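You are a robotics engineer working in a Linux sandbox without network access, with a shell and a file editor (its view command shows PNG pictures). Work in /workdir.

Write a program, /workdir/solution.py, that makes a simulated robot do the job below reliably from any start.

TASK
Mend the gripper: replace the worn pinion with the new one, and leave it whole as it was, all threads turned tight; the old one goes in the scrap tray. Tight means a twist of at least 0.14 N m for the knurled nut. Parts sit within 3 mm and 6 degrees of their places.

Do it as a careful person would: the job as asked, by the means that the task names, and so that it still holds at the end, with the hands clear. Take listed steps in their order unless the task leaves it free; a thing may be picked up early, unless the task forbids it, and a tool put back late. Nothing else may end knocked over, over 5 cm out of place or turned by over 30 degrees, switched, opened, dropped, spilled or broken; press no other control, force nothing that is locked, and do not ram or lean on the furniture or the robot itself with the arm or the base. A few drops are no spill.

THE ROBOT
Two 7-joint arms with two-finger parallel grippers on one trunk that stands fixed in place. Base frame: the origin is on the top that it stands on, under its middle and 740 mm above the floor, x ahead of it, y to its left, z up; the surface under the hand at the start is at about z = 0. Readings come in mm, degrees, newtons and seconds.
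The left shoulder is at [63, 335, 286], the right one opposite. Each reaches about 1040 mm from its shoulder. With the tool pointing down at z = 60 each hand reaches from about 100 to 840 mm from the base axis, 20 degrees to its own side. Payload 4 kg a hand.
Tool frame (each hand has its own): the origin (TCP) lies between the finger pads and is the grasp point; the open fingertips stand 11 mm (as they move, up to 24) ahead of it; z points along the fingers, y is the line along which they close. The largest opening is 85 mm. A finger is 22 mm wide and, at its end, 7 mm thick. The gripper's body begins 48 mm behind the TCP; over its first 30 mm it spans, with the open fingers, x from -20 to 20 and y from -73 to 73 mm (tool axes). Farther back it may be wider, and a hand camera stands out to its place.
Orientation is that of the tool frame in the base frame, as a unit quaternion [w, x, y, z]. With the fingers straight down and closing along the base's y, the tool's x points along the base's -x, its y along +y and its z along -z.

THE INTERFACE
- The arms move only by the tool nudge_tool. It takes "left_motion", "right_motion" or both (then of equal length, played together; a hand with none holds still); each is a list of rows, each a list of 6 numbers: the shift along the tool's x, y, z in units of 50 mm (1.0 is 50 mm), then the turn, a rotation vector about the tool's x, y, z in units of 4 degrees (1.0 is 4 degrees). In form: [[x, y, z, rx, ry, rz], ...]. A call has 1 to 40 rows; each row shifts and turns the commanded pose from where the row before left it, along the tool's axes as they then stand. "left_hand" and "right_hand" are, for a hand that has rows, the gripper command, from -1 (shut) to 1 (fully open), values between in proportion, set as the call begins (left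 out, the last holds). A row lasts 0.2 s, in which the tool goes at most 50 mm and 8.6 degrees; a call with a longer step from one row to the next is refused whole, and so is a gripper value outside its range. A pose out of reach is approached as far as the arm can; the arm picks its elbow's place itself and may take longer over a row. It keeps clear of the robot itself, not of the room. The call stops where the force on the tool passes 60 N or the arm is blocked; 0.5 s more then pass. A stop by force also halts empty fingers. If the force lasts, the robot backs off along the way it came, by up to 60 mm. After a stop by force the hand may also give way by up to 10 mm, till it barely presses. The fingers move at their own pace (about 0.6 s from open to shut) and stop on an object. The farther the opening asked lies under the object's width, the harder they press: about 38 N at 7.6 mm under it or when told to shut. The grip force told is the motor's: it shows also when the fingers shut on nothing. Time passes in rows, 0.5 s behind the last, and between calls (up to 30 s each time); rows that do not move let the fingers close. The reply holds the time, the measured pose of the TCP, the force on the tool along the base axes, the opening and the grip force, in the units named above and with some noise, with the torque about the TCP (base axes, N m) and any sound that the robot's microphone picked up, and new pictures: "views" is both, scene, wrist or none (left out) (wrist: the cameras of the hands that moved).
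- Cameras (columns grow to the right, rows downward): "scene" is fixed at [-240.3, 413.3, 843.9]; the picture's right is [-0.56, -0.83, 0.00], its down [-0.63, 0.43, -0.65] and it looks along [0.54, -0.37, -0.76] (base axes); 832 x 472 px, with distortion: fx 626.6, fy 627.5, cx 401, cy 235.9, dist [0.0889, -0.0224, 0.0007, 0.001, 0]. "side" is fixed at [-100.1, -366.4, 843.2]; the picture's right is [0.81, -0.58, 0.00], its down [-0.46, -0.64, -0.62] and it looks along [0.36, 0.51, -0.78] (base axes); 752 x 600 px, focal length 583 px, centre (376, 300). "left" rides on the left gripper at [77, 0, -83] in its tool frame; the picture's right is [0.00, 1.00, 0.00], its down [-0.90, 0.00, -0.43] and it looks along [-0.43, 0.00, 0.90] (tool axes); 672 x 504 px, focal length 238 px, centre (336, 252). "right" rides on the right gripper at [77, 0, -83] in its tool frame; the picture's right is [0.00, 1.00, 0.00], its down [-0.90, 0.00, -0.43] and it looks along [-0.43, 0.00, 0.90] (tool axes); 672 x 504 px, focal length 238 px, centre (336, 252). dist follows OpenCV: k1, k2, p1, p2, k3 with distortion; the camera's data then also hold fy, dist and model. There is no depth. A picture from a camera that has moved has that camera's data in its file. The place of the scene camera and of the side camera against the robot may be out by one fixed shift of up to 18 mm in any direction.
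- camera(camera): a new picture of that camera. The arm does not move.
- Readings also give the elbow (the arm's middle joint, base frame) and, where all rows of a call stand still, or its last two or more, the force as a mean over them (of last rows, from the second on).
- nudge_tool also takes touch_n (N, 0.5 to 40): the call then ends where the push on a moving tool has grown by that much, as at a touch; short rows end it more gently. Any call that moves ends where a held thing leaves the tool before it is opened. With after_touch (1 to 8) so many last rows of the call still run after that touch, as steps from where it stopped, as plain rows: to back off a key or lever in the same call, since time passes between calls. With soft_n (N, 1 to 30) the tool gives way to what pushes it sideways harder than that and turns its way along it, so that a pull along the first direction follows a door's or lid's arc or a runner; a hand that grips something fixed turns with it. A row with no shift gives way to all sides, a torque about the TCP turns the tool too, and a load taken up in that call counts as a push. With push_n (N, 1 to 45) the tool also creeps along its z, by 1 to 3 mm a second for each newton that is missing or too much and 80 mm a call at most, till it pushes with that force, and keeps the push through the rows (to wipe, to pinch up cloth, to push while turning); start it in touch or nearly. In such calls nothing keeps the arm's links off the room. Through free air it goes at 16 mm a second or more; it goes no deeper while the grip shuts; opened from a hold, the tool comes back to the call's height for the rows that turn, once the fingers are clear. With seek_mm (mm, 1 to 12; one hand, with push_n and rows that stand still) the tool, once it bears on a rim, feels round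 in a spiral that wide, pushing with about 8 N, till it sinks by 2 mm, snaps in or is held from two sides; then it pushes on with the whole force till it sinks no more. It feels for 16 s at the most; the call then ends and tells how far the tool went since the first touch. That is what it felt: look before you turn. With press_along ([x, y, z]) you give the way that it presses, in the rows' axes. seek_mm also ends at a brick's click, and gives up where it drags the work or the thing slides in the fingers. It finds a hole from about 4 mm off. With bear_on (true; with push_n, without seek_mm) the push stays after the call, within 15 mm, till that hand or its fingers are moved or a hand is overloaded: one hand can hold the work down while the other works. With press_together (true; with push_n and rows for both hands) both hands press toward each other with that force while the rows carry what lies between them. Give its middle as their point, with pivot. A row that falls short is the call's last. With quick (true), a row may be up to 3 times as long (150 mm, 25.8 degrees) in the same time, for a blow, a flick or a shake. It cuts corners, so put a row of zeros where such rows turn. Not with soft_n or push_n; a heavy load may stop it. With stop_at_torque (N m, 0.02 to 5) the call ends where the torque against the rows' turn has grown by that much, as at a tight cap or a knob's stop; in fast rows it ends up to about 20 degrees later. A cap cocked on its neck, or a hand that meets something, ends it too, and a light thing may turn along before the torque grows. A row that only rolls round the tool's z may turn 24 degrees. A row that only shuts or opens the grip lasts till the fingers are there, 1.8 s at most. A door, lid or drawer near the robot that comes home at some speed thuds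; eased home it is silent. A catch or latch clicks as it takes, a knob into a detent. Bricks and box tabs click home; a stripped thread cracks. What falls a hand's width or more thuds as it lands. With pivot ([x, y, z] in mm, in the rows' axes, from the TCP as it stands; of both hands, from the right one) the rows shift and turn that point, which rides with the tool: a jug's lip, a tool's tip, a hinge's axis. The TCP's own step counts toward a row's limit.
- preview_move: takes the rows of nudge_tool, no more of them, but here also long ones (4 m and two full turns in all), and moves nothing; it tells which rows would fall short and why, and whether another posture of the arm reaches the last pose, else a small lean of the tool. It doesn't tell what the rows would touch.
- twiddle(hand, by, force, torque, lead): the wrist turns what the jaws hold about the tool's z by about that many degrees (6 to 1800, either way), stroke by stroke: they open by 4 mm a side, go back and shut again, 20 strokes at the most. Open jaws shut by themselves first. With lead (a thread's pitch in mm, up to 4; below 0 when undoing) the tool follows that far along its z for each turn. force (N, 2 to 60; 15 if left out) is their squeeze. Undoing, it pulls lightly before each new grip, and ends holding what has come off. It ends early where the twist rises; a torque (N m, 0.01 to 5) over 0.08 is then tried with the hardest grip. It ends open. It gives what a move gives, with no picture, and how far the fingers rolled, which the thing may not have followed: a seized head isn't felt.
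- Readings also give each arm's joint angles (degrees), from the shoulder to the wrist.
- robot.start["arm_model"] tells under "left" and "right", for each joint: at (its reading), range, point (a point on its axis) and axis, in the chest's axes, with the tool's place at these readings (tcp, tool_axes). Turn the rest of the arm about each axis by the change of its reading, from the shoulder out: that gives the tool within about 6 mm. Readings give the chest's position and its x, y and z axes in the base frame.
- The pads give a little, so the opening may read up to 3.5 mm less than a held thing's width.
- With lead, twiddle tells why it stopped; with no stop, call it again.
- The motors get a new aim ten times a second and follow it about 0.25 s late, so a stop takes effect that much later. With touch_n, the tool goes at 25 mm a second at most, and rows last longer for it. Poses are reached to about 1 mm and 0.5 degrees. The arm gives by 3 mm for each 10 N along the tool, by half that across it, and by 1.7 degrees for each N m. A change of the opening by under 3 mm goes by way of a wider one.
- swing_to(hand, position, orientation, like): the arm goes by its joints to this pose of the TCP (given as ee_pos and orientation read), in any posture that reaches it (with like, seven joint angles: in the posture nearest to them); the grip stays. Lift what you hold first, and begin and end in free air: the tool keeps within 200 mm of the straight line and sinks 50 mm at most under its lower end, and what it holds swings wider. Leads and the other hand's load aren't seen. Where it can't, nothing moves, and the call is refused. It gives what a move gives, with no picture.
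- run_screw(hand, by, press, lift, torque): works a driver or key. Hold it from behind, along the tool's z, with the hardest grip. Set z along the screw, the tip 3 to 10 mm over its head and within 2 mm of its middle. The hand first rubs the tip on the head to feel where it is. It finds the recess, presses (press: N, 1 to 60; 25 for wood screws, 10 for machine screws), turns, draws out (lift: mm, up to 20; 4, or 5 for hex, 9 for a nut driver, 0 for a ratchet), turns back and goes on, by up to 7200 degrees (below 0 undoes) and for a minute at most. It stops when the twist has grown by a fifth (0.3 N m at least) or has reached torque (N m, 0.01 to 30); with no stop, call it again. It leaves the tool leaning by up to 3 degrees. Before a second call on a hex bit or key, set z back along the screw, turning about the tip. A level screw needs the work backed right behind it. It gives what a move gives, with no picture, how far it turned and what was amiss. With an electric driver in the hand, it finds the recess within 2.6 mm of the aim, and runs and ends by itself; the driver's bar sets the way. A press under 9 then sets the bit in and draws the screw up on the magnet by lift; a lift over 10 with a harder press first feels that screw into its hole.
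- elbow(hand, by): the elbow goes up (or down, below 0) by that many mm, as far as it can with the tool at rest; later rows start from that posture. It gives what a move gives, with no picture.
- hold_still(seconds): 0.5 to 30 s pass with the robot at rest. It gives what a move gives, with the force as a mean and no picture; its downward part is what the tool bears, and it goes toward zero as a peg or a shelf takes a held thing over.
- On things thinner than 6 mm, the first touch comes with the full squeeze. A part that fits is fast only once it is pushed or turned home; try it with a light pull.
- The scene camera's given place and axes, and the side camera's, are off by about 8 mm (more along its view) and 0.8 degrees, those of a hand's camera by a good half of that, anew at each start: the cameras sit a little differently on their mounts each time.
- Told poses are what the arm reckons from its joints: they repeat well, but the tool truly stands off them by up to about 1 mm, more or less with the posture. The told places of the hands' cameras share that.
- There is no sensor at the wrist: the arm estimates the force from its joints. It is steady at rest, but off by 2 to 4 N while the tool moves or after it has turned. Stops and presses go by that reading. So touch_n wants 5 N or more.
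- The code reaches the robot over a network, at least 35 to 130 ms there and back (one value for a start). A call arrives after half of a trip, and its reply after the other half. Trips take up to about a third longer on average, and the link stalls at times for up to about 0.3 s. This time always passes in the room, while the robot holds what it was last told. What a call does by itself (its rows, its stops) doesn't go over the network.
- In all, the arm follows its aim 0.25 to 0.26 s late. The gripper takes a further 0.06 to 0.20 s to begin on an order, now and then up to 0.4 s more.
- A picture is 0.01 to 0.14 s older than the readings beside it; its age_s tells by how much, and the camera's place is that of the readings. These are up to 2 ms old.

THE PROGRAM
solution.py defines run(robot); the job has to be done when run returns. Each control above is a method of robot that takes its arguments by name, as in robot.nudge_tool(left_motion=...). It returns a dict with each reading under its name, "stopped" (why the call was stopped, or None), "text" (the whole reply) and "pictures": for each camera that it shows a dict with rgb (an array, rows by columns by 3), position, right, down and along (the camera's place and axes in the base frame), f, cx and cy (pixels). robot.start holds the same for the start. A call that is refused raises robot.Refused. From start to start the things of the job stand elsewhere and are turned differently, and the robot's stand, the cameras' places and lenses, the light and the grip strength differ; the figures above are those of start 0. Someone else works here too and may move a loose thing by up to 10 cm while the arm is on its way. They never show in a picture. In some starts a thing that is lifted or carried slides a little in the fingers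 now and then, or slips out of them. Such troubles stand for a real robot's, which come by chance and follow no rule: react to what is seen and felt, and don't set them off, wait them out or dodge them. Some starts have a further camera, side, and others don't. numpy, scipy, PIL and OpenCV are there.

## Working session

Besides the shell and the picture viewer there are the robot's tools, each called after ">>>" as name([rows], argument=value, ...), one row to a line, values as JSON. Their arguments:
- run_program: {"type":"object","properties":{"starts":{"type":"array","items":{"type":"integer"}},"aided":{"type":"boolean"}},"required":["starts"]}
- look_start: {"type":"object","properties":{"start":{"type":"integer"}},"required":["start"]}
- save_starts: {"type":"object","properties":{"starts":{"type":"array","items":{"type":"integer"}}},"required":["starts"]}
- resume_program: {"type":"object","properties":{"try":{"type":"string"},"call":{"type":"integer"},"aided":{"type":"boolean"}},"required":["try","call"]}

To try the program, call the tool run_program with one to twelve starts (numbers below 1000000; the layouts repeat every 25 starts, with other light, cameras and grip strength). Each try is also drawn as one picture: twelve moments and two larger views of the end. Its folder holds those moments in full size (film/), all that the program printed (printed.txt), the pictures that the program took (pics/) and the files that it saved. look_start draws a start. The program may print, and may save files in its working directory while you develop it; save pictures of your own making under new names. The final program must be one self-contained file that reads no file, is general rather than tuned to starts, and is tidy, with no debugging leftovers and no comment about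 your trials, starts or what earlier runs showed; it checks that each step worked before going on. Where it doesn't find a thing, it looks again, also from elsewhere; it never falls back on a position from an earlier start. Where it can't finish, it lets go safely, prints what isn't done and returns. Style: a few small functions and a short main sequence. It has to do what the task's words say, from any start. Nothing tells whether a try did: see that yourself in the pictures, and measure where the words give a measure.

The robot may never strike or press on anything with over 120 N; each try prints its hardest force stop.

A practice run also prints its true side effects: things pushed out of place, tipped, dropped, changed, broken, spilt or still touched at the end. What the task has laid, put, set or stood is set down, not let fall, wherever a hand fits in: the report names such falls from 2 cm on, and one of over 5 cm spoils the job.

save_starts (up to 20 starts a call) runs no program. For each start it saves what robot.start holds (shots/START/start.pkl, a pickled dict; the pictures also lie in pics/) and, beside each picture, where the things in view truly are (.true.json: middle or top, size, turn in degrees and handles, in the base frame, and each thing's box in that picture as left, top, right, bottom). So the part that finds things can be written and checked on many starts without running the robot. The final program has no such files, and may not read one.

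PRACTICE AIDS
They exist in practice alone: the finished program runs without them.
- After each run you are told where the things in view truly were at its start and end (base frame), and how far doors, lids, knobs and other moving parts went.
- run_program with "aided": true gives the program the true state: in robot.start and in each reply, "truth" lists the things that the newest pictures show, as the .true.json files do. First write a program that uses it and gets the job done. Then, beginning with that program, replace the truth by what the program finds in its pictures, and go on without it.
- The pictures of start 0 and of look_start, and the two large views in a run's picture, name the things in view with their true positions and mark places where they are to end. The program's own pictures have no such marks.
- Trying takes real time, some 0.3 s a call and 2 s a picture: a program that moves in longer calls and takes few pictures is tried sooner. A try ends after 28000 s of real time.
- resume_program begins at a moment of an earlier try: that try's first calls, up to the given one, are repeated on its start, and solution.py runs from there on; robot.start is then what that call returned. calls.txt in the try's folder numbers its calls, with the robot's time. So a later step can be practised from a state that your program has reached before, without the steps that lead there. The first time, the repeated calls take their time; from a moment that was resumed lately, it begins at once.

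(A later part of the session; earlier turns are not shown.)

>>> run_program(starts=[212,213,214,215,216,217,218,219,220,221,222,223])

```text
start 212: the program ran to its end; ended at 1436 s after 684 calls; force stops 0; side effects: none; picture: runs/031_start212/film.png
truly, at the start (base frame, mm): gripper housing middle [166.0, 21.0, 34.0], turned -60.0 degrees; finger rack middle [166.0, 9.0, 52.0], turned -60.0 degrees; finger rack middle [167.0, 33.0, 52.0], turned 120.0 degrees; pinion middle [130.0, 185.0, 15.0], turned 16.0 degrees; bearing bridge middle [166.0, 21.0, 61.0], turned -60.0 degrees; knurled nut middle [134.0, 2.0, 73.0], turned -60.0 degrees; knurled nut middle [199.0, 39.0, 73.0], turned -60.0 degrees; worn pinion middle [166.0, 21.0, 37.0], turned -60.0 degrees; scrap tray top [200.0, -270.0, 4.0], turned 90.0 degrees; leaflet middle [425.0, -24.0, 133.0], turned -81.0 degrees; scrap tray middle [200.0, -270.0, 8.0], turned -90.0 degrees; spares dish middle [153.0, 226.0, 8.0], turned -90.0 degrees
truly, at the end (base frame, mm): gripper housing middle [167.0, 21.0, 34.0], turned -61.0 degrees; finger rack middle [166.0, 9.0, 52.0], turned -61.0 degrees; finger rack middle [168.0, 33.0, 52.0], turned 120.0 degrees; pinion middle [166.0, 21.0, 37.0], turned -150.0 degrees; bearing bridge middle [167.0, 20.0, 61.0], turned -61.0 degrees; knurled nut middle [135.0, 3.0, 73.0], turned -171.0 degrees; knurled nut middle [199.0, 39.0, 73.0], turned -148.0 degrees; worn pinion middle [221.0, -265.0, 15.0], turned -129.0 degrees; scrap tray top [200.0, -270.0, 4.0], turned 90.0 degrees; scrap tray middle [200.0, -270.0, 8.0], turned -90.0 degrees
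The new pinion: it slipped out of the fingers.
The new pinion: the fingers met something on their way down.
The new pinion: the fingers met something on their way down.
The new pinion: the fingers met something on their way down.
The new pinion: the fingers met something on their way down.
The new pinion: the right hand did not get where it was sent.

start 213: the program ran to its end; ended at 902 s after 454 calls; force stops 0; side effects: none; picture: runs/031_start213/film.png
truly, at the start (base frame, mm): gripper housing middle [202.0, 81.0, 34.0], turned -98.0 degrees; finger rack middle [194.0, 72.0, 52.0], turned -98.0 degrees; finger rack middle [210.0, 90.0, 52.0], turned 82.0 degrees; pinion middle [65.0, 60.0, 11.0], turned 6.0 degrees; bearing bridge middle [202.0, 81.0, 61.0], turned -98.0 degrees; knurled nut middle [166.0, 86.0, 73.0], turned -98.0 degrees; knurled nut middle [239.0, 76.0, 73.0], turned -98.0 degrees; worn pinion middle [202.0, 81.0, 37.0], turned -98.0 degrees; scrap tray top [200.0, -170.0, 4.0], turned 90.0 degrees; leaflet middle [454.0, 85.0, 133.0], turned -98.0 degrees; scrap tray middle [200.0, -170.0, 8.0], turned -90.0 degrees; spares dish middle [200.0, 320.0, 8.0], turned -90.0 degrees
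truly, at the end (base frame, mm): gripper housing middle [202.0, 81.0, 34.0], turned -98.0 degrees; finger rack middle [195.0, 72.0, 52.0], turned -98.0 degrees; finger rack middle [210.0, 90.0, 52.0], turned 82.0 degrees; pinion middle [203.0, 81.0, 37.0], turned 23.0 degrees; bearing bridge middle [202.0, 81.0, 61.0], turned -99.0 degrees; knurled nut middle [166.0, 86.0, 73.0], turned 159.0 degrees; knurled nut middle [239.0, 75.0, 73.0], turned 166.0 degrees; worn pinion middle [215.0, -159.0, 15.0], turned -99.0 degrees; scrap tray top [200.0, -170.0, 4.0], turned 90.0 degrees; spares dish middle [200.0, 320.0, 8.0], turned -90.0 degrees

start 214: the program ran to its end; ended at 980 s after 475 calls; force stops 0; side effects: none; picture: runs/031_start214/film.png
truly, at the start (base frame, mm): gripper housing middle [188.0, 32.0, 34.0], turned -85.0 degrees; finger rack middle [182.0, 22.0, 52.0], turned -85.0 degrees; finger rack middle [193.0, 43.0, 52.0], turned 95.0 degrees; pinion middle [72.0, 129.0, 11.0], turned -49.0 degrees; bearing bridge middle [187.0, 32.0, 61.0], turned -85.0 degrees; knurled nut middle [151.0, 29.0, 73.0], turned -85.0 degrees; knurled nut middle [224.0, 36.0, 73.0], turned -85.0 degrees; worn pinion middle [187.0, 32.0, 37.0], turned -85.0 degrees; scrap tray top [200.0, -170.0, 4.0], turned 90.0 degrees; leaflet middle [428.0, 109.0, 133.0], turned -96.0 degrees; scrap tray middle [200.0, -170.0, 8.0], turned -90.0 degrees; spares dish middle [200.0, 320.0, 8.0], turned -90.0 degrees
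truly, at the end (base frame, mm): gripper housing middle [188.0, 32.0, 34.0], turned -85.0 degrees; finger rack middle [182.0, 22.0, 52.0], turned -84.0 degrees; finger rack middle [193.0, 43.0, 52.0], turned 95.0 degrees; pinion middle [187.0, 32.0, 37.0], turned -84.0 degrees; bearing bridge middle [188.0, 32.0, 61.0], turned -84.0 degrees; knurled nut middle [151.0, 29.0, 73.0], turned -177.0 degrees; knurled nut middle [224.0, 36.0, 73.0], turned 179.0 degrees; worn pinion middle [213.0, -157.0, 15.0], turned -159.0 degrees; scrap tray top [200.0, -170.0, 4.0], turned 90.0 degrees; spares dish middle [200.0, 320.0, 8.0], turned -90.0 degrees
The worn pinion: it slipped out of the fingers.

start 215: the program ran to its end; ended at 866 s after 440 calls; force stops 0; side effects: none; picture: runs/031_start215/film.png
truly, at the start (base frame, mm): gripper housing middle [136.0, 39.0, 34.0], turned -103.0 degrees; finger rack middle [127.0, 31.0, 52.0], turned -103.0 degrees; finger rack middle [144.0, 47.0, 52.0], turned 77.0 degrees; pinion middle [295.0, 101.0, 11.0], turned -74.0 degrees; bearing bridge middle [136.0, 39.0, 61.0], turned -103.0 degrees; knurled nut middle [100.0, 47.0, 73.0], turned -103.0 degrees; knurled nut middle [172.0, 31.0, 73.0], turned -103.0 degrees; worn pinion middle [136.0, 39.0, 37.0], turned -103.0 degrees; scrap tray top [200.0, -170.0, 4.0], turned 90.0 degrees; leaflet middle [465.0, 31.0, 133.0], turned -92.0 degrees; spares dish middle [200.0, 320.0, 8.0], turned -90.0 degrees; scrap tray middle [200.0, -170.0, 8.0], turned -90.0 degrees
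truly, at the end (base frame, mm): gripper housing middle [136.0, 39.0, 34.0], turned -103.0 degrees; finger rack middle [127.0, 30.0, 52.0], turned -103.0 degrees; finger rack middle [145.0, 47.0, 52.0], turned 77.0 degrees; pinion middle [136.0, 39.0, 37.0], turned -13.0 degrees; bearing bridge middle [136.0, 39.0, 61.0], turned -102.0 degrees; knurled nut middle [100.0, 47.0, 73.0], turned 160.0 degrees; knurled nut middle [172.0, 30.0, 73.0], turned 157.0 degrees; worn pinion middle [215.0, -156.0, 15.0], turned -172.0 degrees; scrap tray top [200.0, -170.0, 4.0], turned 90.0 degrees; spares dish middle [200.0, 320.0, 8.0], turned -90.0 degrees

start 216: the program ran to its end; ended at 941 s after 456 calls; force stops 0; side effects: none; picture: runs/031_start216/film.png
truly, at the start (base frame, mm): gripper housing middle [190.0, 61.0, 34.0], turned -99.0 degrees; finger rack middle [182.0, 53.0, 52.0], turned -99.0 degrees; finger rack middle [198.0, 70.0, 52.0], turned 81.0 degrees; pinion middle [324.0, 412.0, 11.0], turned 106.0 degrees; bearing bridge middle [190.0, 62.0, 61.0], turned -99.0 degrees; knurled nut middle [154.0, 67.0, 73.0], turned -99.0 degrees; knurled nut middle [227.0, 56.0, 73.0], turned -99.0 degrees; worn pinion middle [190.0, 62.0, 37.0], turned -99.0 degrees; scrap tray top [200.0, -170.0, 4.0], turned 90.0 degrees; leaflet middle [414.0, 122.0, 133.0], turned -97.0 degrees; scrap tray middle [200.0, -170.0, 8.0], turned -90.0 degrees; spares dish middle [200.0, 320.0, 8.0], turned -90.0 degrees
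truly, at the end (base frame, mm): gripper housing middle [190.0, 61.0, 34.0], turned -99.0 degrees; finger rack middle [182.0, 53.0, 52.0], turned -99.0 degrees; finger rack middle [198.0, 70.0, 52.0], turned 81.0 degrees; pinion middle [190.0, 62.0, 37.0], turned 80.0 degrees; bearing bridge middle [190.0, 62.0, 61.0], turned -99.0 degrees; knurled nut middle [154.0, 67.0, 73.0], turned 160.0 degrees; knurled nut middle [227.0, 56.0, 73.0], turned 163.0 degrees; worn pinion middle [213.0, -155.0, 15.0], turned -111.0 degrees; scrap tray top [200.0, -170.0, 4.0], turned 90.0 degrees; spares dish middle [200.0, 320.0, 8.0], turned -90.0 degrees; leaflet middle [414.0, 122.0, 133.0], turned -97.0 degrees

start 217: the program ran to its end; ended at 844 s after 442 calls; force stops 0; side effects: none; picture: runs/031_start217/film.png
truly, at the start (base frame, mm): gripper housing middle [206.0, 100.0, 34.0], turned -74.0 degrees; finger rack middle [202.0, 88.0, 52.0], turned -74.0 degrees; finger rack middle [209.0, 111.0, 52.0], turned 106.0 degrees; pinion middle [69.0, 103.0, 11.0], turned 67.0 degrees; bearing bridge middle [206.0, 100.0, 61.0], turned -74.0 degrees; knurled nut middle [170.0, 90.0, 73.0], turned -74.0 degrees; knurled nut middle [241.0, 110.0, 73.0], turned -74.0 degrees; worn pinion middle [206.0, 100.0, 37.0], turned -74.0 degrees; scrap tray top [200.0, -170.0, 4.0], turned 90.0 degrees; leaflet middle [450.0, 149.0, 133.0], turned -85.0 degrees; scrap tray middle [200.0, -170.0, 8.0], turned -90.0 degrees; spares dish middle [200.0, 320.0, 8.0], turned -90.0 degrees
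truly, at the end (base frame, mm): gripper housing middle [206.0, 100.0, 34.0], turned -75.0 degrees; finger rack middle [202.0, 88.0, 52.0], turned -75.0 degrees; finger rack middle [210.0, 111.0, 52.0], turned 105.0 degrees; pinion middle [206.0, 100.0, 37.0], turned 45.0 degrees; bearing bridge middle [205.0, 101.0, 61.0], turned -75.0 degrees; knurled nut middle [170.0, 90.0, 73.0], turned -177.0 degrees; knurled nut middle [242.0, 110.0, 73.0], turned 179.0 degrees; worn pinion middle [212.0, -158.0, 15.0], turned -100.0 degrees; scrap tray top [200.0, -170.0, 4.0], turned 90.0 degrees; spares dish middle [200.0, 320.0, 8.0], turned -90.0 degrees; leaflet middle [450.0, 149.0, 133.0], turned -85.0 degrees

start 218: the program ran to its end; ended at 910 s after 458 calls; force stops 0; side effects: none; picture: runs/031_start218/film.png
truly, at the start (base frame, mm): gripper housing middle [165.0, 85.0, 34.0], turned -64.0 degrees; finger rack middle [163.0, 74.0, 52.0], turned -64.0 degrees; finger rack middle [166.0, 97.0, 52.0], turned 116.0 degrees; pinion middle [320.0, 418.0, 11.0], turned 36.0 degrees; bearing bridge middle [165.0, 85.0, 61.0], turned -64.0 degrees; knurled nut middle [132.0, 69.0, 73.0], turned -64.0 degrees; knurled nut middle [198.0, 102.0, 73.0], turned -64.0 degrees; worn pinion middle [165.0, 85.0, 37.0], turned -64.0 degrees; scrap tray top [200.0, -170.0, 4.0], turned 90.0 degrees; leaflet middle [385.0, 53.0, 133.0], turned -95.0 degrees; spares dish middle [200.0, 320.0, 8.0], turned -90.0 degrees; scrap tray middle [200.0, -170.0, 8.0], turned -90.0 degrees
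truly, at the end (base frame, mm): gripper housing middle [165.0, 85.0, 34.0], turned -64.0 degrees; finger rack middle [164.0, 73.0, 52.0], turned -64.0 degrees; finger rack middle [167.0, 97.0, 52.0], turned 116.0 degrees; pinion middle [166.0, 86.0, 37.0], turned 57.0 degrees; bearing bridge middle [166.0, 85.0, 61.0], turned -64.0 degrees; knurled nut middle [132.0, 69.0, 73.0], turned -169.0 degrees; knurled nut middle [199.0, 102.0, 73.0], turned -155.0 degrees; worn pinion middle [213.0, -156.0, 15.0], turned -83.0 degrees; scrap tray top [200.0, -170.0, 4.0], turned 90.0 degrees; spares dish middle [200.0, 320.0, 8.0], turned -90.0 degrees

start 219: the program ran to its end; ended at 918 s after 488 calls; force stops 0; side effects: none; picture: runs/031_start219/film.png
truly, at the start (base frame, mm): gripper housing middle [135.0, 70.0, 34.0], turned -96.0 degrees; finger rack middle [127.0, 61.0, 52.0], turned -96.0 degrees; finger rack middle [142.0, 80.0, 52.0], turned 84.0 degrees; pinion middle [252.0, 95.0, 11.0], turned 50.0 degrees; bearing bridge middle [135.0, 70.0, 61.0], turned -96.0 degrees; knurled nut middle [98.0, 74.0, 73.0], turned -96.0 degrees; knurled nut middle [172.0, 67.0, 73.0], turned -96.0 degrees; worn pinion middle [135.0, 70.0, 37.0], turned -96.0 degrees; scrap tray top [200.0, -170.0, 4.0], turned 90.0 degrees; leaflet middle [444.0, 155.0, 133.0], turned -80.0 degrees; spares dish middle [200.0, 320.0, 8.0], turned -90.0 degrees; scrap tray middle [200.0, -170.0, 8.0], turned -90.0 degrees
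truly, at the end (base frame, mm): gripper housing middle [135.0, 70.0, 34.0], turned -96.0 degrees; finger rack middle [127.0, 61.0, 52.0], turned -95.0 degrees; finger rack middle [142.0, 80.0, 52.0], turned 84.0 degrees; pinion middle [135.0, 71.0, 37.0], turned 24.0 degrees; bearing bridge middle [134.0, 71.0, 61.0], turned -95.0 degrees; knurled nut middle [98.0, 74.0, 73.0], turned -169.0 degrees; knurled nut middle [172.0, 67.0, 73.0], turned 168.0 degrees; worn pinion middle [213.0, -157.0, 15.0], turned -100.0 degrees; scrap tray top [200.0, -170.0, 4.0], turned 90.0 degrees; spares dish middle [200.0, 320.0, 8.0], turned -90.0 degrees; leaflet middle [444.0, 155.0, 133.0], turned -80.0 degrees
The bridge: it slipped out of the fingers.

start 220: the program ran to its end; ended at 965 s after 475 calls; force stops 0; side effects: none; picture: runs/031_start220/film.png
truly, at the start (base frame, mm): gripper housing middle [210.0, 37.0, 34.0], turned -104.0 degrees; finger rack middle [201.0, 29.0, 52.0], turned -104.0 degrees; finger rack middle [218.0, 45.0, 52.0], turned 76.0 degrees; pinion middle [73.0, 236.0, 11.0], turned 144.0 degrees; bearing bridge middle [210.0, 37.0, 61.0], turned -104.0 degrees; knurled nut middle [174.0, 46.0, 73.0], turned -104.0 degrees; knurled nut middle [246.0, 28.0, 73.0], turned -104.0 degrees; worn pinion middle [210.0, 37.0, 37.0], turned -104.0 degrees; leaflet middle [447.0, 83.0, 133.0], turned -97.0 degrees; spares dish middle [200.0, 320.0, 8.0], turned -90.0 degrees; scrap tray middle [200.0, -170.0, 8.0], turned -90.0 degrees
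truly, at the end (base frame, mm): gripper housing middle [210.0, 37.0, 34.0], turned -104.0 degrees; finger rack middle [201.0, 29.0, 52.0], turned -104.0 degrees; finger rack middle [218.0, 45.0, 52.0], turned 76.0 degrees; pinion middle [210.0, 37.0, 37.0], turned -165.0 degrees; bearing bridge middle [209.0, 36.0, 61.0], turned -104.0 degrees; knurled nut middle [174.0, 46.0, 73.0], turned 158.0 degrees; knurled nut middle [246.0, 28.0, 73.0], turned 153.0 degrees; worn pinion middle [214.0, -156.0, 15.0], turned -99.0 degrees; scrap tray top [200.0, -170.0, 4.0], turned 90.0 degrees; spares dish middle [200.0, 320.0, 8.0], turned -90.0 degrees

start 221: the program ran to its end; ended at 54 s after 30 calls; force stops 0; side effects: none; picture: runs/031_start221/film.png
truly, at the start (base frame, mm): gripper housing middle [174.0, 123.0, 34.0], turned -73.0 degrees; finger rack middle [170.0, 112.0, 52.0], turned -73.0 degrees; finger rack middle [177.0, 135.0, 52.0], turned 107.0 degrees; pinion middle [290.0, 203.0, 11.0], turned -98.0 degrees; bearing bridge middle [174.0, 123.0, 61.0], turned -73.0 degrees; knurled nut middle [138.0, 112.0, 73.0], turned -73.0 degrees; knurled nut middle [209.0, 134.0, 73.0], turned -73.0 degrees; worn pinion middle [174.0, 123.0, 37.0], turned -73.0 degrees; scrap tray top [200.0, -170.0, 4.0], turned 90.0 degrees; leaflet middle [475.0, 48.0, 133.0], turned -82.0 degrees; scrap tray middle [200.0, -170.0, 8.0], turned -90.0 degrees; spares dish middle [200.0, 320.0, 8.0], turned -90.0 degrees
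truly, at the end (base frame, mm): gripper housing middle [174.0, 123.0, 34.0], turned -73.0 degrees; finger rack middle [170.0, 112.0, 52.0], turned -73.0 degrees; finger rack middle [177.0, 135.0, 52.0], turned 107.0 degrees; pinion middle [290.0, 203.0, 11.0], turned -98.0 degrees; bearing bridge middle [174.0, 123.0, 61.0], turned -73.0 degrees; knurled nut middle [138.0, 112.0, 73.0], turned -73.0 degrees; knurled nut middle [209.0, 134.0, 73.0], turned -73.0 degrees; worn pinion middle [174.0, 123.0, 37.0], turned -73.0 degrees; scrap tray top [200.0, -170.0, 4.0], turned 90.0 degrees; spares dish middle [200.0, 320.0, 8.0], turned -90.0 degrees
Stopped, because the gripper to be mended was not found. Not done: fetch the new pinion, take off the first nut, take off the second nut, take off the bridge, take off the bearing, scrap the worn pinion, fit in the new pinion, fit in the bearing, fit in the bridge, screw on the first nut, screw on the second nut.

start 222: the program ran to its end; ended at 844 s after 440 calls; force stops 0; side effects: none; picture: runs/031_start222/film.png
truly, at the start (base frame, mm): gripper housing middle [156.0, 58.0, 34.0], turned -71.0 degrees; finger rack middle [153.0, 47.0, 52.0], turned -71.0 degrees; finger rack middle [159.0, 70.0, 52.0], turned 109.0 degrees; pinion middle [189.0, 204.0, 11.0], turned -140.0 degrees; bearing bridge middle [156.0, 58.0, 61.0], turned -71.0 degrees; knurled nut middle [121.0, 46.0, 73.0], turned -71.0 degrees; knurled nut middle [191.0, 70.0, 73.0], turned -71.0 degrees; worn pinion middle [156.0, 58.0, 37.0], turned -71.0 degrees; scrap tray top [200.0, -170.0, 4.0], turned 90.0 degrees; leaflet middle [413.0, 200.0, 133.0], turned -85.0 degrees; spares dish middle [200.0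, 320.0, 8.0], turned -90.0 degrees; scrap tray middle [200.0, -170.0, 8.0], turned -90.0 degrees
truly, at the end (base frame, mm): gripper housing middle [156.0, 58.0, 34.0], turned -71.0 degrees; finger rack middle [153.0, 46.0, 52.0], turned -71.0 degrees; finger rack middle [159.0, 69.0, 52.0], turned 109.0 degrees; pinion middle [156.0, 58.0, 37.0], turned -131.0 degrees; bearing bridge middle [157.0, 59.0, 61.0], turned -71.0 degrees; knurled nut middle [121.0, 46.0, 73.0], turned -177.0 degrees; knurled nut middle [191.0, 70.0, 73.0], turned -174.0 degrees; worn pinion middle [214.0, -158.0, 15.0], turned -99.0 degrees; scrap tray top [200.0, -170.0, 4.0], turned 90.0 degrees; leaflet middle [413.0, 200.0, 133.0], turned -85.0 degrees; spares dish middle [200.0, 320.0, 8.0], turned -90.0 degrees

start 223: the program ran to its end; ended at 881 s after 443 calls; force stops 0; side effects: none; picture: runs/031_start223/film.png
truly, at the start (base frame, mm): gripper housing middle [177.0, 88.0, 34.0], turned -60.0 degrees; finger rack middle [177.0, 76.0, 52.0], turned -60.0 degrees; finger rack middle [178.0, 100.0, 52.0], turned 120.0 degrees; pinion middle [21.0, 152.0, 11.0], turned -54.0 degrees; bearing bridge middle [177.0, 88.0, 61.0], turned -60.0 degrees; knurled nut middle [145.0, 70.0, 73.0], turned -60.0 degrees; knurled nut middle [210.0, 106.0, 73.0], turned -60.0 degrees; worn pinion middle [177.0, 88.0, 37.0], turned -60.0 degrees; scrap tray top [200.0, -170.0, 4.0], turned 90.0 degrees; leaflet middle [437.0, -3.0, 133.0], turned -83.0 degrees; spares dish middle [200.0, 320.0, 8.0], turned -90.0 degrees; scrap tray middle [200.0, -170.0, 8.0], turned -90.0 degrees
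truly, at the end (base frame, mm): gripper housing middle [178.0, 88.0, 34.0], turned -60.0 degrees; finger rack middle [177.0, 76.0, 52.0], turned -60.0 degrees; finger rack middle [178.0, 99.0, 52.0], turned 120.0 degrees; pinion middle [178.0, 88.0, 37.0], turned -61.0 degrees; bearing bridge middle [178.0, 88.0, 61.0], turned -61.0 degrees; knurled nut middle [145.0, 69.0, 73.0], turned -180.0 degrees; knurled nut middle [210.0, 106.0, 73.0], turned -169.0 degrees; worn pinion middle [215.0, -156.0, 15.0], turned -100.0 degrees; scrap tray top [200.0, -170.0, 4.0], turned 90.0 degrees; spares dish middle [200.0, 320.0, 8.0], turned -90.0 degrees
```

```bash
cd /workdir; cp solution.py solution_031.py; ls runs/031_start221/pics | tr '\n' ' '; cut -c1-110 runs/031_start221/calls.txt | head -34; python - <<'E'
import cv2,glob,numpy as np
fs=sorted(f for f in glob.glob('runs/031_start221/pics/*.png') if '/000' not in f)
ims=[cv2.resize(cv2.imread(f),None,fx=0.6,fy=0.6) for f in fs]
while len(ims)%4: ims.append(ims[0]*0)
cv2.imwrite('v/m.png',np.vstack([np.hstack(ims[i:i+4]) for i in range(0,len(ims),4)]))
E
```

```text
000_left.json 000_left.png 000_right.json 000_right.png 000_scene.json 000_scene.png 000_side.json 000_side.png 009_right.json 009_right.png 013_right.json 013_right.png 016_right.json 016_right.png 020_right.json 020_right.png 025_right.json 025_right.png 028_right.json 028_right.png 032_right.json 032_right.png 1 1.1 s nudge_tool
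2 9.8 s swing_to
3 11.2 s nudge_tool
4 18.7 s swing_to
5 19.1 s preview_move
6 21.7 s nudge_tool
7 21.8 s camera
8 22.8 s preview_move
9 25.1 s nudge_tool
10 25.3 s camera
11 26.2 s preview_move
12 28.2 s nudge_tool
13 28.4 s camera
14 29.4 s preview_move
15 34.2 s nudge_tool
16 34.4 s camera
17 35.5 s preview_move
18 39.5 s nudge_tool
19 40.7 s elbow
20 40.9 s camera
21 42.1 s preview_move
22 44.0 s nudge_tool
23 44.1 s camera
24 45.4 s preview_move
25 48.7 s nudge_tool
26 48.9 s camera
27 51.1 s nudge_tool
28 52.1 s nudge_tool
29 52.5 s preview_move
30 54.3 s nudge_tool
```

View /workdir/v/m.png

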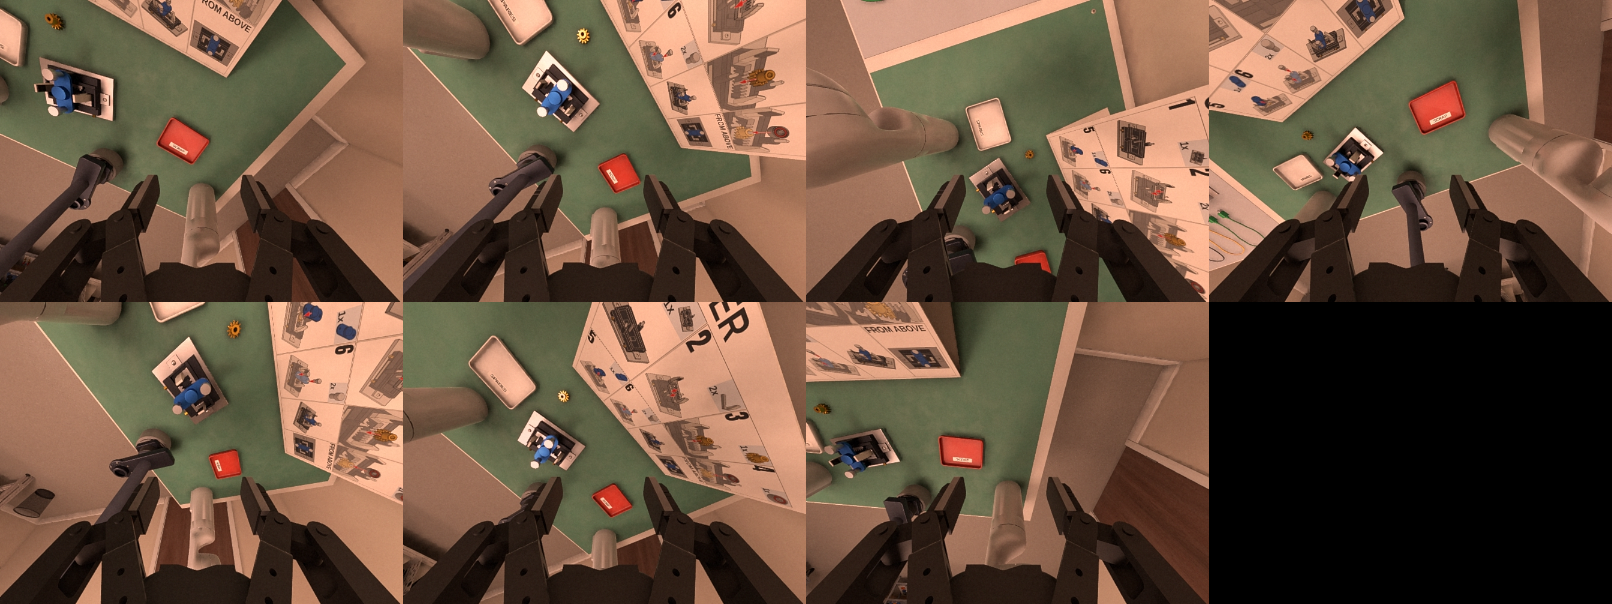

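```bash
cd /workdir; cat src/a_base.py; sed -n 1,200p src/b_vision.py
```

```text
"""Mend the bench gripper: swap its worn pinion for the new one and screw it together again.

Lengths are in mm and angles in degrees, in the robot's base frame.
"""
import contextlib
import itertools
import math
from dataclasses import dataclass, field, replace

import cv2
import numpy as np
from scipy import ndimage, optimize
from scipy.spatial.transform import Rotation

UP = np.array([0.0, 0.0, 1.0])
STILL = [0.0] * 6
YAWS = np.arange(0, 360, 15.0)


class Trouble(Exception):
    """The job cannot go on."""


class Mishap(Trouble):
    """A step did not work, but can be tried again."""


# ---------------------------------------------------------------- geometry

def turn(rotvec):
    return Rotation.from_rotvec(rotvec, degrees=True).as_matrix()


def heading(yaw):
    return np.array([np.cos(np.radians(yaw)), np.sin(np.radians(yaw)), 0.0])


def bearing_of(vector):
    return np.degrees(np.arctan2(vector[1], vector[0]))


def angle_between(a, b):
    return np.degrees(np.arctan2(np.linalg.norm(np.cross(a, b), axis=-1), np.sum(a * b, axis=-1)))


def wrap(angle, period=360.0):
    return (angle + period / 2) % period - period / 2


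def at_height(point, z):
    return np.array([point[0], point[1], z], float)


def apart(a, b):
    """Distance as seen from above."""
    return np.linalg.norm(np.asarray(a)[..., :2] - np.asarray(b)[..., :2], axis=-1)


# ---------------------------------------------------------------- pictures

MAT_RGB = np.array([62.0, 98.0, 78.0])
COLOURS = {  # hue, its spread, range of saturation, least value
    "mat": (145, 40, (0.17, 0.7), 15),
    "blue": (216, 20, (0.55, 1.0), 30),
    "red": (5, 14, (0.4, 1.0), 50),
    "seal": (8, 19, (0.3, 1.0), 25),
    "gold": (44, 16, (0.45, 1.0), 45),
    "brown": (30, 16, (0.35, 1.0), 15),
    "grey": (0, 180, (0.0, 0.17), 50),
}


def sample(image, pixels, interpolation=cv2.INTER_LINEAR):
    """The image's values at pixels that are given as complex numbers: column + row * 1j."""
    pixels = np.atleast_2d(pixels).astype(np.complex64)
    return cv2.remap(np.asarray(image, np.float32), pixels.real.copy(), pixels.imag.copy(), interpolation)


def blurred(image, sigma):
    return cv2.GaussianBlur(np.asarray(image, np.float32), (0, 0), sigma)


class View:
    """A hand camera's picture, its colours balanced on the green mat."""

    def __init__(self, picture, mount, gap):
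        self.picture, self.mount = picture, mount
        self.rgb = picture["rgb"].astype(np.float32)
        rows, columns = np.indices(self.rgb.shape[:2])
        below, aside = rows - picture["cy"], abs(columns - picture["cx"]) - gap
        self.own = (below > 190) | ((below > 15) & (aside > -15) & (aside < 35 + 1.6 * below))  # the hand itself
        self.backdrop = np.zeros(rows.shape, bool)  # fixed things, against which grey tells nothing
        mat = self.coloured("mat")
        if mat.mean() > 0.02:
            self.rgb *= np.float32(MAT_RGB / np.median(self.rgb[mat], axis=0))

    def camera(self):
        """Place and axes of the camera, corrected for how it sits on its mount."""
        told = np.column_stack([self.picture[name] for name in ("right", "down", "along")])
        return self.picture["position"] + told @ self.mount[:3], told @ turn(self.mount[3:])

    def project(self, points):
        place, axes = self.camera()
        x, y, depth = np.moveaxis((points - place) @ axes, -1, 0)
        return (x + 1j * y) * self.picture["f"] / np.maximum(depth, 1e-3) + self.picture["cx"] + 1j * self.picture["cy"]

    def points_at(self, heights):
        """Where the rays through every second pixel come down to each of these heights."""
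        place, axes = self.camera()
        rows, columns = np.indices(self.own.shape)[:, ::2, ::2]
        focal = np.full(rows.shape, self.picture["f"])
        rays = np.dstack([columns - self.picture["cx"], rows - self.picture["cy"], focal]) @ axes.T
        return (place + rays * (z - place[2]) / np.minimum(rays[..., 2:], -1) for z in heights)

    def scale_at(self, point):
        """Pixels to the millimetre."""
        return self.picture["f"] / np.linalg.norm(point - self.camera()[0])

    def in_line(self, a, b):
        """Whether two points nearly cover each other in this picture."""
        eye = self.camera()[0]
        return np.linalg.norm(np.cross(a - eye, b - eye)) < 18 * np.linalg.norm(a - eye)

    def sample(self, image, points):
        return sample(image, self.project(points))

    def coloured(self, colour):
        hue, saturation, value = cv2.split(cv2.cvtColor(blurred(self.rgb, 0.8), cv2.COLOR_RGB2HSV))
        middle, spread, (palest, richest), darkest = COLOURS[colour]
        shade = (saturation >= palest) & (saturation <= richest) & (value > darkest)
        return (abs(wrap(hue - middle)) <= spread) & shade

    def things(self, colours):
        """Where anything but the hand shows one of these colours."""
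        masks = [self.coloured(colour) & ~(self.backdrop & (colour == "grey")) for colour in colours]
        return np.any(masks, axis=0) & ~self.own

    def shows(self, colours, point, share=0.04):
        return self.sample(blurred(self.things(colours), 12 * self.scale_at(point)), point).item() > share


class Edges:
    """The edges that a view shows round a point, as doubled directions of length near 1 where they are clear."""

    def __init__(self, view, point, radius, blurs):
        half = int(1.5 * radius * view.scale_at(point)) + 12
        self.view, self.corner = view, np.round(view.project(point)) - half * (1 + 1j)
        steps = np.arange(4 * half) / 2 + 0.25
        image = blurred(sample(np.log(view.rgb + 20), self.corner + steps + 1j * steps[:, None], cv2.INTER_CUBIC), 1.2)
        slope = cv2.Sobel(image, -1, 1, 0, scale=0.25) + 1j * cv2.Sobel(image, -1, 0, 1, scale=0.25)
        edges = (slope ** 2).sum(axis=2)
        edges /= cv2.dilate(abs(edges), np.ones((7, 7))) + 0.05 ** 2
        edges = np.dstack([edges.real, edges.imag])
        self.fields = {blur: blurred(edges, 2 * blur) * math.hypot(1, blur / 0.7) if blur else edges for blur in blurs}

    def match(self, points, tangents, blur):
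        """For each model point, how well the picture shows an edge along its tangent (-1 to 1)."""
        pixels = self.view.project(points)
        way = (self.view.project(points + 0.1 * tangents) - pixels) ** 2
        seen = sample(self.fields[blur], 2 * (pixels - self.corner) - (0.5 + 0.5j))
        return -(seen[..., 0] * way.real + seen[..., 1] * way.imag) / (abs(way) + 1e-12)


def blob_among(spots, views, colours, radius):
    """The spot that all views show best as a blob of these colours, or None."""
    strengths = []
    for view in views:
        mask, sigma = view.things(colours), radius * view.scale_at(spots.mean(axis=0))
        strengths.append(view.sample(blurred(mask, 0.5 * sigma) - blurred(mask, 1.5 * sigma), spots)[0])
    strength = np.mean(strengths, axis=0) + np.min(strengths, axis=0)
    note("blob", spots[strength.argmax()], strength.max())
    return spots[strength.argmax()] if strength.max() > 0.15 else None


# ---------------------------------------------------------------- shapes and their poses

@dataclass
class Fit:
    place: np.ndarray
    axes: np.ndarray
    match: float = 0.0  # share of the shape's edges that the pictures show
    doubt: float = 0.0  # by how much the pictures fall short of proving it

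    def carry(self, points):
        """From the shape's own frame to the one that it is placed in."""
        return self.place + points @ self.axes.T

    @property
    def tilt(self):
        return angle_between(self.axes[:, 2], UP)

    @property
    def yaw(self):
        return bearing_of(self.axes[:, 0])


def outline(radius, x0, x1, z):
    """Points and tangents round a circle that is drawn out from x0 to x1."""
    angles = np.linspace(0, 2 * np.pi, 4 * round(radius), endpoint=False) + 0.01
    points = [(radius * np.cos(a) + (x1 if np.cos(a) > 0 else x0), radius * np.sin(a), z) for a in angles]
    tangents = [(-np.sin(a), np.cos(a), 0) for a in angles]
    flanks = [(x, y, z) for x in np.arange(x0 + 1, x1, 2.0) for y in (-radius, radius)]
    return np.array(points + flanks), np.array(tangents + [(1, 0, 0)] * len(flanks))


class Shape:
    """A solid with its origin in the middle of its top face."""

    def __init__(self, prisms, rims):
        self.prisms = prisms  # radius, x from, x to, z from, z to
        self.rims = [outline(*rim) for rim in rims]  # the edges that pictures show well when it stands upright
        self.ends = [outline(r, x0, x1, z) for r, x0, x1, *heights in prisms for z in heights]
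        self.hull = np.vstack([points[::3] for points, _ in self.ends or self.rims])

    def holds(self, points):
        x, y, z = np.moveaxis(points, -1, 0)
        inside = np.zeros(x.shape, bool)
        for r, x0, x1, z0, z1 in self.prisms:
            inside |= (np.hypot(x - np.clip(x, x0, x1), y) < r - 0.1) & (z > z0 + 0.1) & (z < z1 - 0.1)
        return inside

    def edges(self, fit, eye):
        """Points and tangents, in the shape's own frame, of the edges that show from the eye in this pose."""
        eye, lines = (eye - fit.place) @ fit.axes, self.rims
        if fit.tilt > 30:
            aside = heading(bearing_of(eye) + 90)
            sides = np.array([side * r * aside + z * UP for r, x0, x1, z0, z1 in self.prisms if x0 == x1
                              for side in (-1, 1) for z in np.arange(z0 + 0.5, z1, 0.6)])
            lines = lines + self.ends + [(sides, np.tile(UP, (len(sides), 1)))]
        points, tangents = (np.vstack(part) for part in zip(*lines))
        rays = (eye - points) / np.linalg.norm(eye - points, axis=1, keepdims=True)
        shown = ~self.holds(points + rays * np.geomspace(1, 50, 16)[:, None, None]).any(axis=0)
        return points[shown], tangents[shown]

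    def likeness(self, fit, views, masks):
        """The share of its silhouette that the views' masks fill, less twice what they show just outside it."""
        filled = area = 0.0
        for view, mask in zip(views, masks):
            inside = np.zeros(mask.shape, np.float32)
            for (bottom, _), (top, _) in zip(self.ends[::2], self.ends[1::2]):
                pixels = np.round(view.project(fit.carry(np.vstack([bottom, top]))))
                cv2.fillConvexPoly(inside, cv2.convexHull(np.int32(np.c_[pixels.real, pixels.imag])), 1)
            outside = cv2.dilate(inside, np.ones((2 * int(6 * view.scale_at(fit.place)) + 1,) * 2)) - inside
            filled += inside[mask].sum() - 2 * outside[mask].sum()
            area += inside[~view.own].sum()
        return filled / max(area, 1)


def fit_shape(shape, views, guesses, shift, twist=(0, 0, 0), blurs=(1.5, 0), batches=6, merit=lambda fit: fit.match):
    """The pose near one of the guesses, within these shifts and twists, at which the shape's edges show best."""
    radius = np.linalg.norm(shape.hull, axis=1).max() + max(shift)
    pictures = [Edges(view, guesses[0].place, radius, blurs) for view in views]
    random, ranges = np.random.default_rng(0), np.array([*shift, *twist], float)

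    def search(guess):
        edges = [shape.edges(guess, view.camera()[0]) for view in views]
        steps = random.uniform(-1, 1, (batches, 400, 6)) * ranges
```

```bash
cd /workdir; cat t_lib.py; cat final.sh build.sh; ls runs/031_start221 runs/031_start221/pics; cat runs/031_start221/calls.txt | cut -c1-200; ls shots | head -50
```

```text
import pickle,time,sys,glob,os,re,json
for _f in ('a_base','b_vision','c_motion','d_parts','e_bench','f_job'): exec(open(f'/workdir/src/{_f}.py').read())
from mont import mont
np.set_printoptions(suppress=True,linewidth=160,precision=2)
def note(*a): pass
def load_run(run):
    """dict: my call number -> (picture dict, reply)"""
    d=f'/workdir/runs/{run}'
    log=pickle.load(open(d+'/log.pkl','rb'))
    fs=[f for f in sorted(glob.glob(d+'/pics/*.png'),key=lambda f:int(os.path.basename(f).split('_')[0])) if not os.path.basename(f).startswith('000')]
    calls=[(n,r,p) for n,name,k,r,p in log if p]
    fs=fs[len(fs)-len(calls):]
    out={}
    for (n,r,p),f in zip(calls,fs):
        side=list(p)[0]; out[n]=(dict(p[side],file=f,side=side),r)
    mounts={}
    side='right'
    for l in open(d+'/trace.txt'):
        m=re.match(r'\d+ \w+ ([lr])',l)
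        if m: side={'l':'left','r':'right'}[m.group(1)]
        if '# calibration' in l: mounts[side]=np.array(json.loads(l[l.index('['):l.index(']')+1]))
    return out,mounts
def view_of(run,n):
    out,mounts=run
    p=dict(out[n][0]); p['rgb']=cv2.imread(p['file'])[:,:,::-1].copy()
    return View(p,mounts.get(p['side'],np.zeros(6))[:6].copy(),out[n][1].get(p['side']+'_finger_gap',70))
def draw(view,shape,fit,w=40,s=5,label=None,dots=True):
    c=view.project(fit.place); u,v=int(c.real),int(c.imag)
    im=cv2.resize(cv2.getRectSubPix(np.clip(view.rgb*1.4,0,255).astype(np.uint8)[:,:,::-1].copy(),(2*w+1,2*w+1),(u,v)),None,fx=s,fy=s,interpolation=cv2.INTER_CUBIC)
    if dots:
        p,t=shape.edges(fit,view.camera()[0])
        for q in view.project(fit.place+p@fit.axes.T):
            cv2.circle(im,(int(round((q.real-u+w+.5)*s-.5)),int(round((q.imag-v+w+.5)*s-.5))),1,(255,0,255),-1)
    if label: cv2.putText(im,str(label),(4,16),0,0.5,(0,255,255),1)
    return im
#!/bin/bash
# final build: no notes, no development wrapper
cd /workdir; cat src/a_base.py src/b_vision.py src/c_motion.py src/d_parts.py src/e_bench.py src/f_job.py | grep -v '^ *note(' > solution.py
python -m py_compile solution.py && wc -l solution.py; python -m pyflakes solution.py 2>/dev/null; grep -n 'note\|truth' solution.py
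#!/bin/bash
# build.sh [extra files]: development build
cd /workdir; cat src/a_base.py src/b_vision.py src/c_motion.py src/d_parts.py src/e_bench.py src/f_job.py src/dev.py "$@" > solution.py; python -m py_compile solution.py && wc -l solution.py
runs/031_start221:
calls.txt
film
film.png
pics
printed.txt
solution.py

runs/031_start221/pics:
000_left.json
000_left.png
000_right.json
000_right.png
000_scene.json
000_scene.png
000_side.json
000_side.png
009_right.json
009_right.png
013_right.json
013_right.png
016_right.json
016_right.png
020_right.json
020_right.png
025_right.json
025_right.png
028_right.json
028_right.png
032_right.json
032_right.png
1 1.1 s nudge_tool
2 9.8 s swing_to
3 11.2 s nudge_tool
4 18.7 s swing_to
5 19.1 s preview_move
6 21.7 s nudge_tool
7 21.8 s camera
8 22.8 s preview_move
9 25.1 s nudge_tool
10 25.3 s camera
11 26.2 s preview_move
12 28.2 s nudge_tool
13 28.4 s camera
14 29.4 s preview_move
15 34.2 s nudge_tool
16 34.4 s camera
17 35.5 s preview_move
18 39.5 s nudge_tool
19 40.7 s elbow
20 40.9 s camera
21 42.1 s preview_move
22 44.0 s nudge_tool
23 44.1 s camera
24 45.4 s preview_move
25 48.7 s nudge_tool
26 48.9 s camera
27 51.1 s nudge_tool
28 52.1 s nudge_tool
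29 52.5 s preview_move
30 54.3 s nudge_tool
0
1
10
11
12
13
14
15
16
17
18
19
2
20
21
22
23
24
3
4
5
6
7
8
9
```

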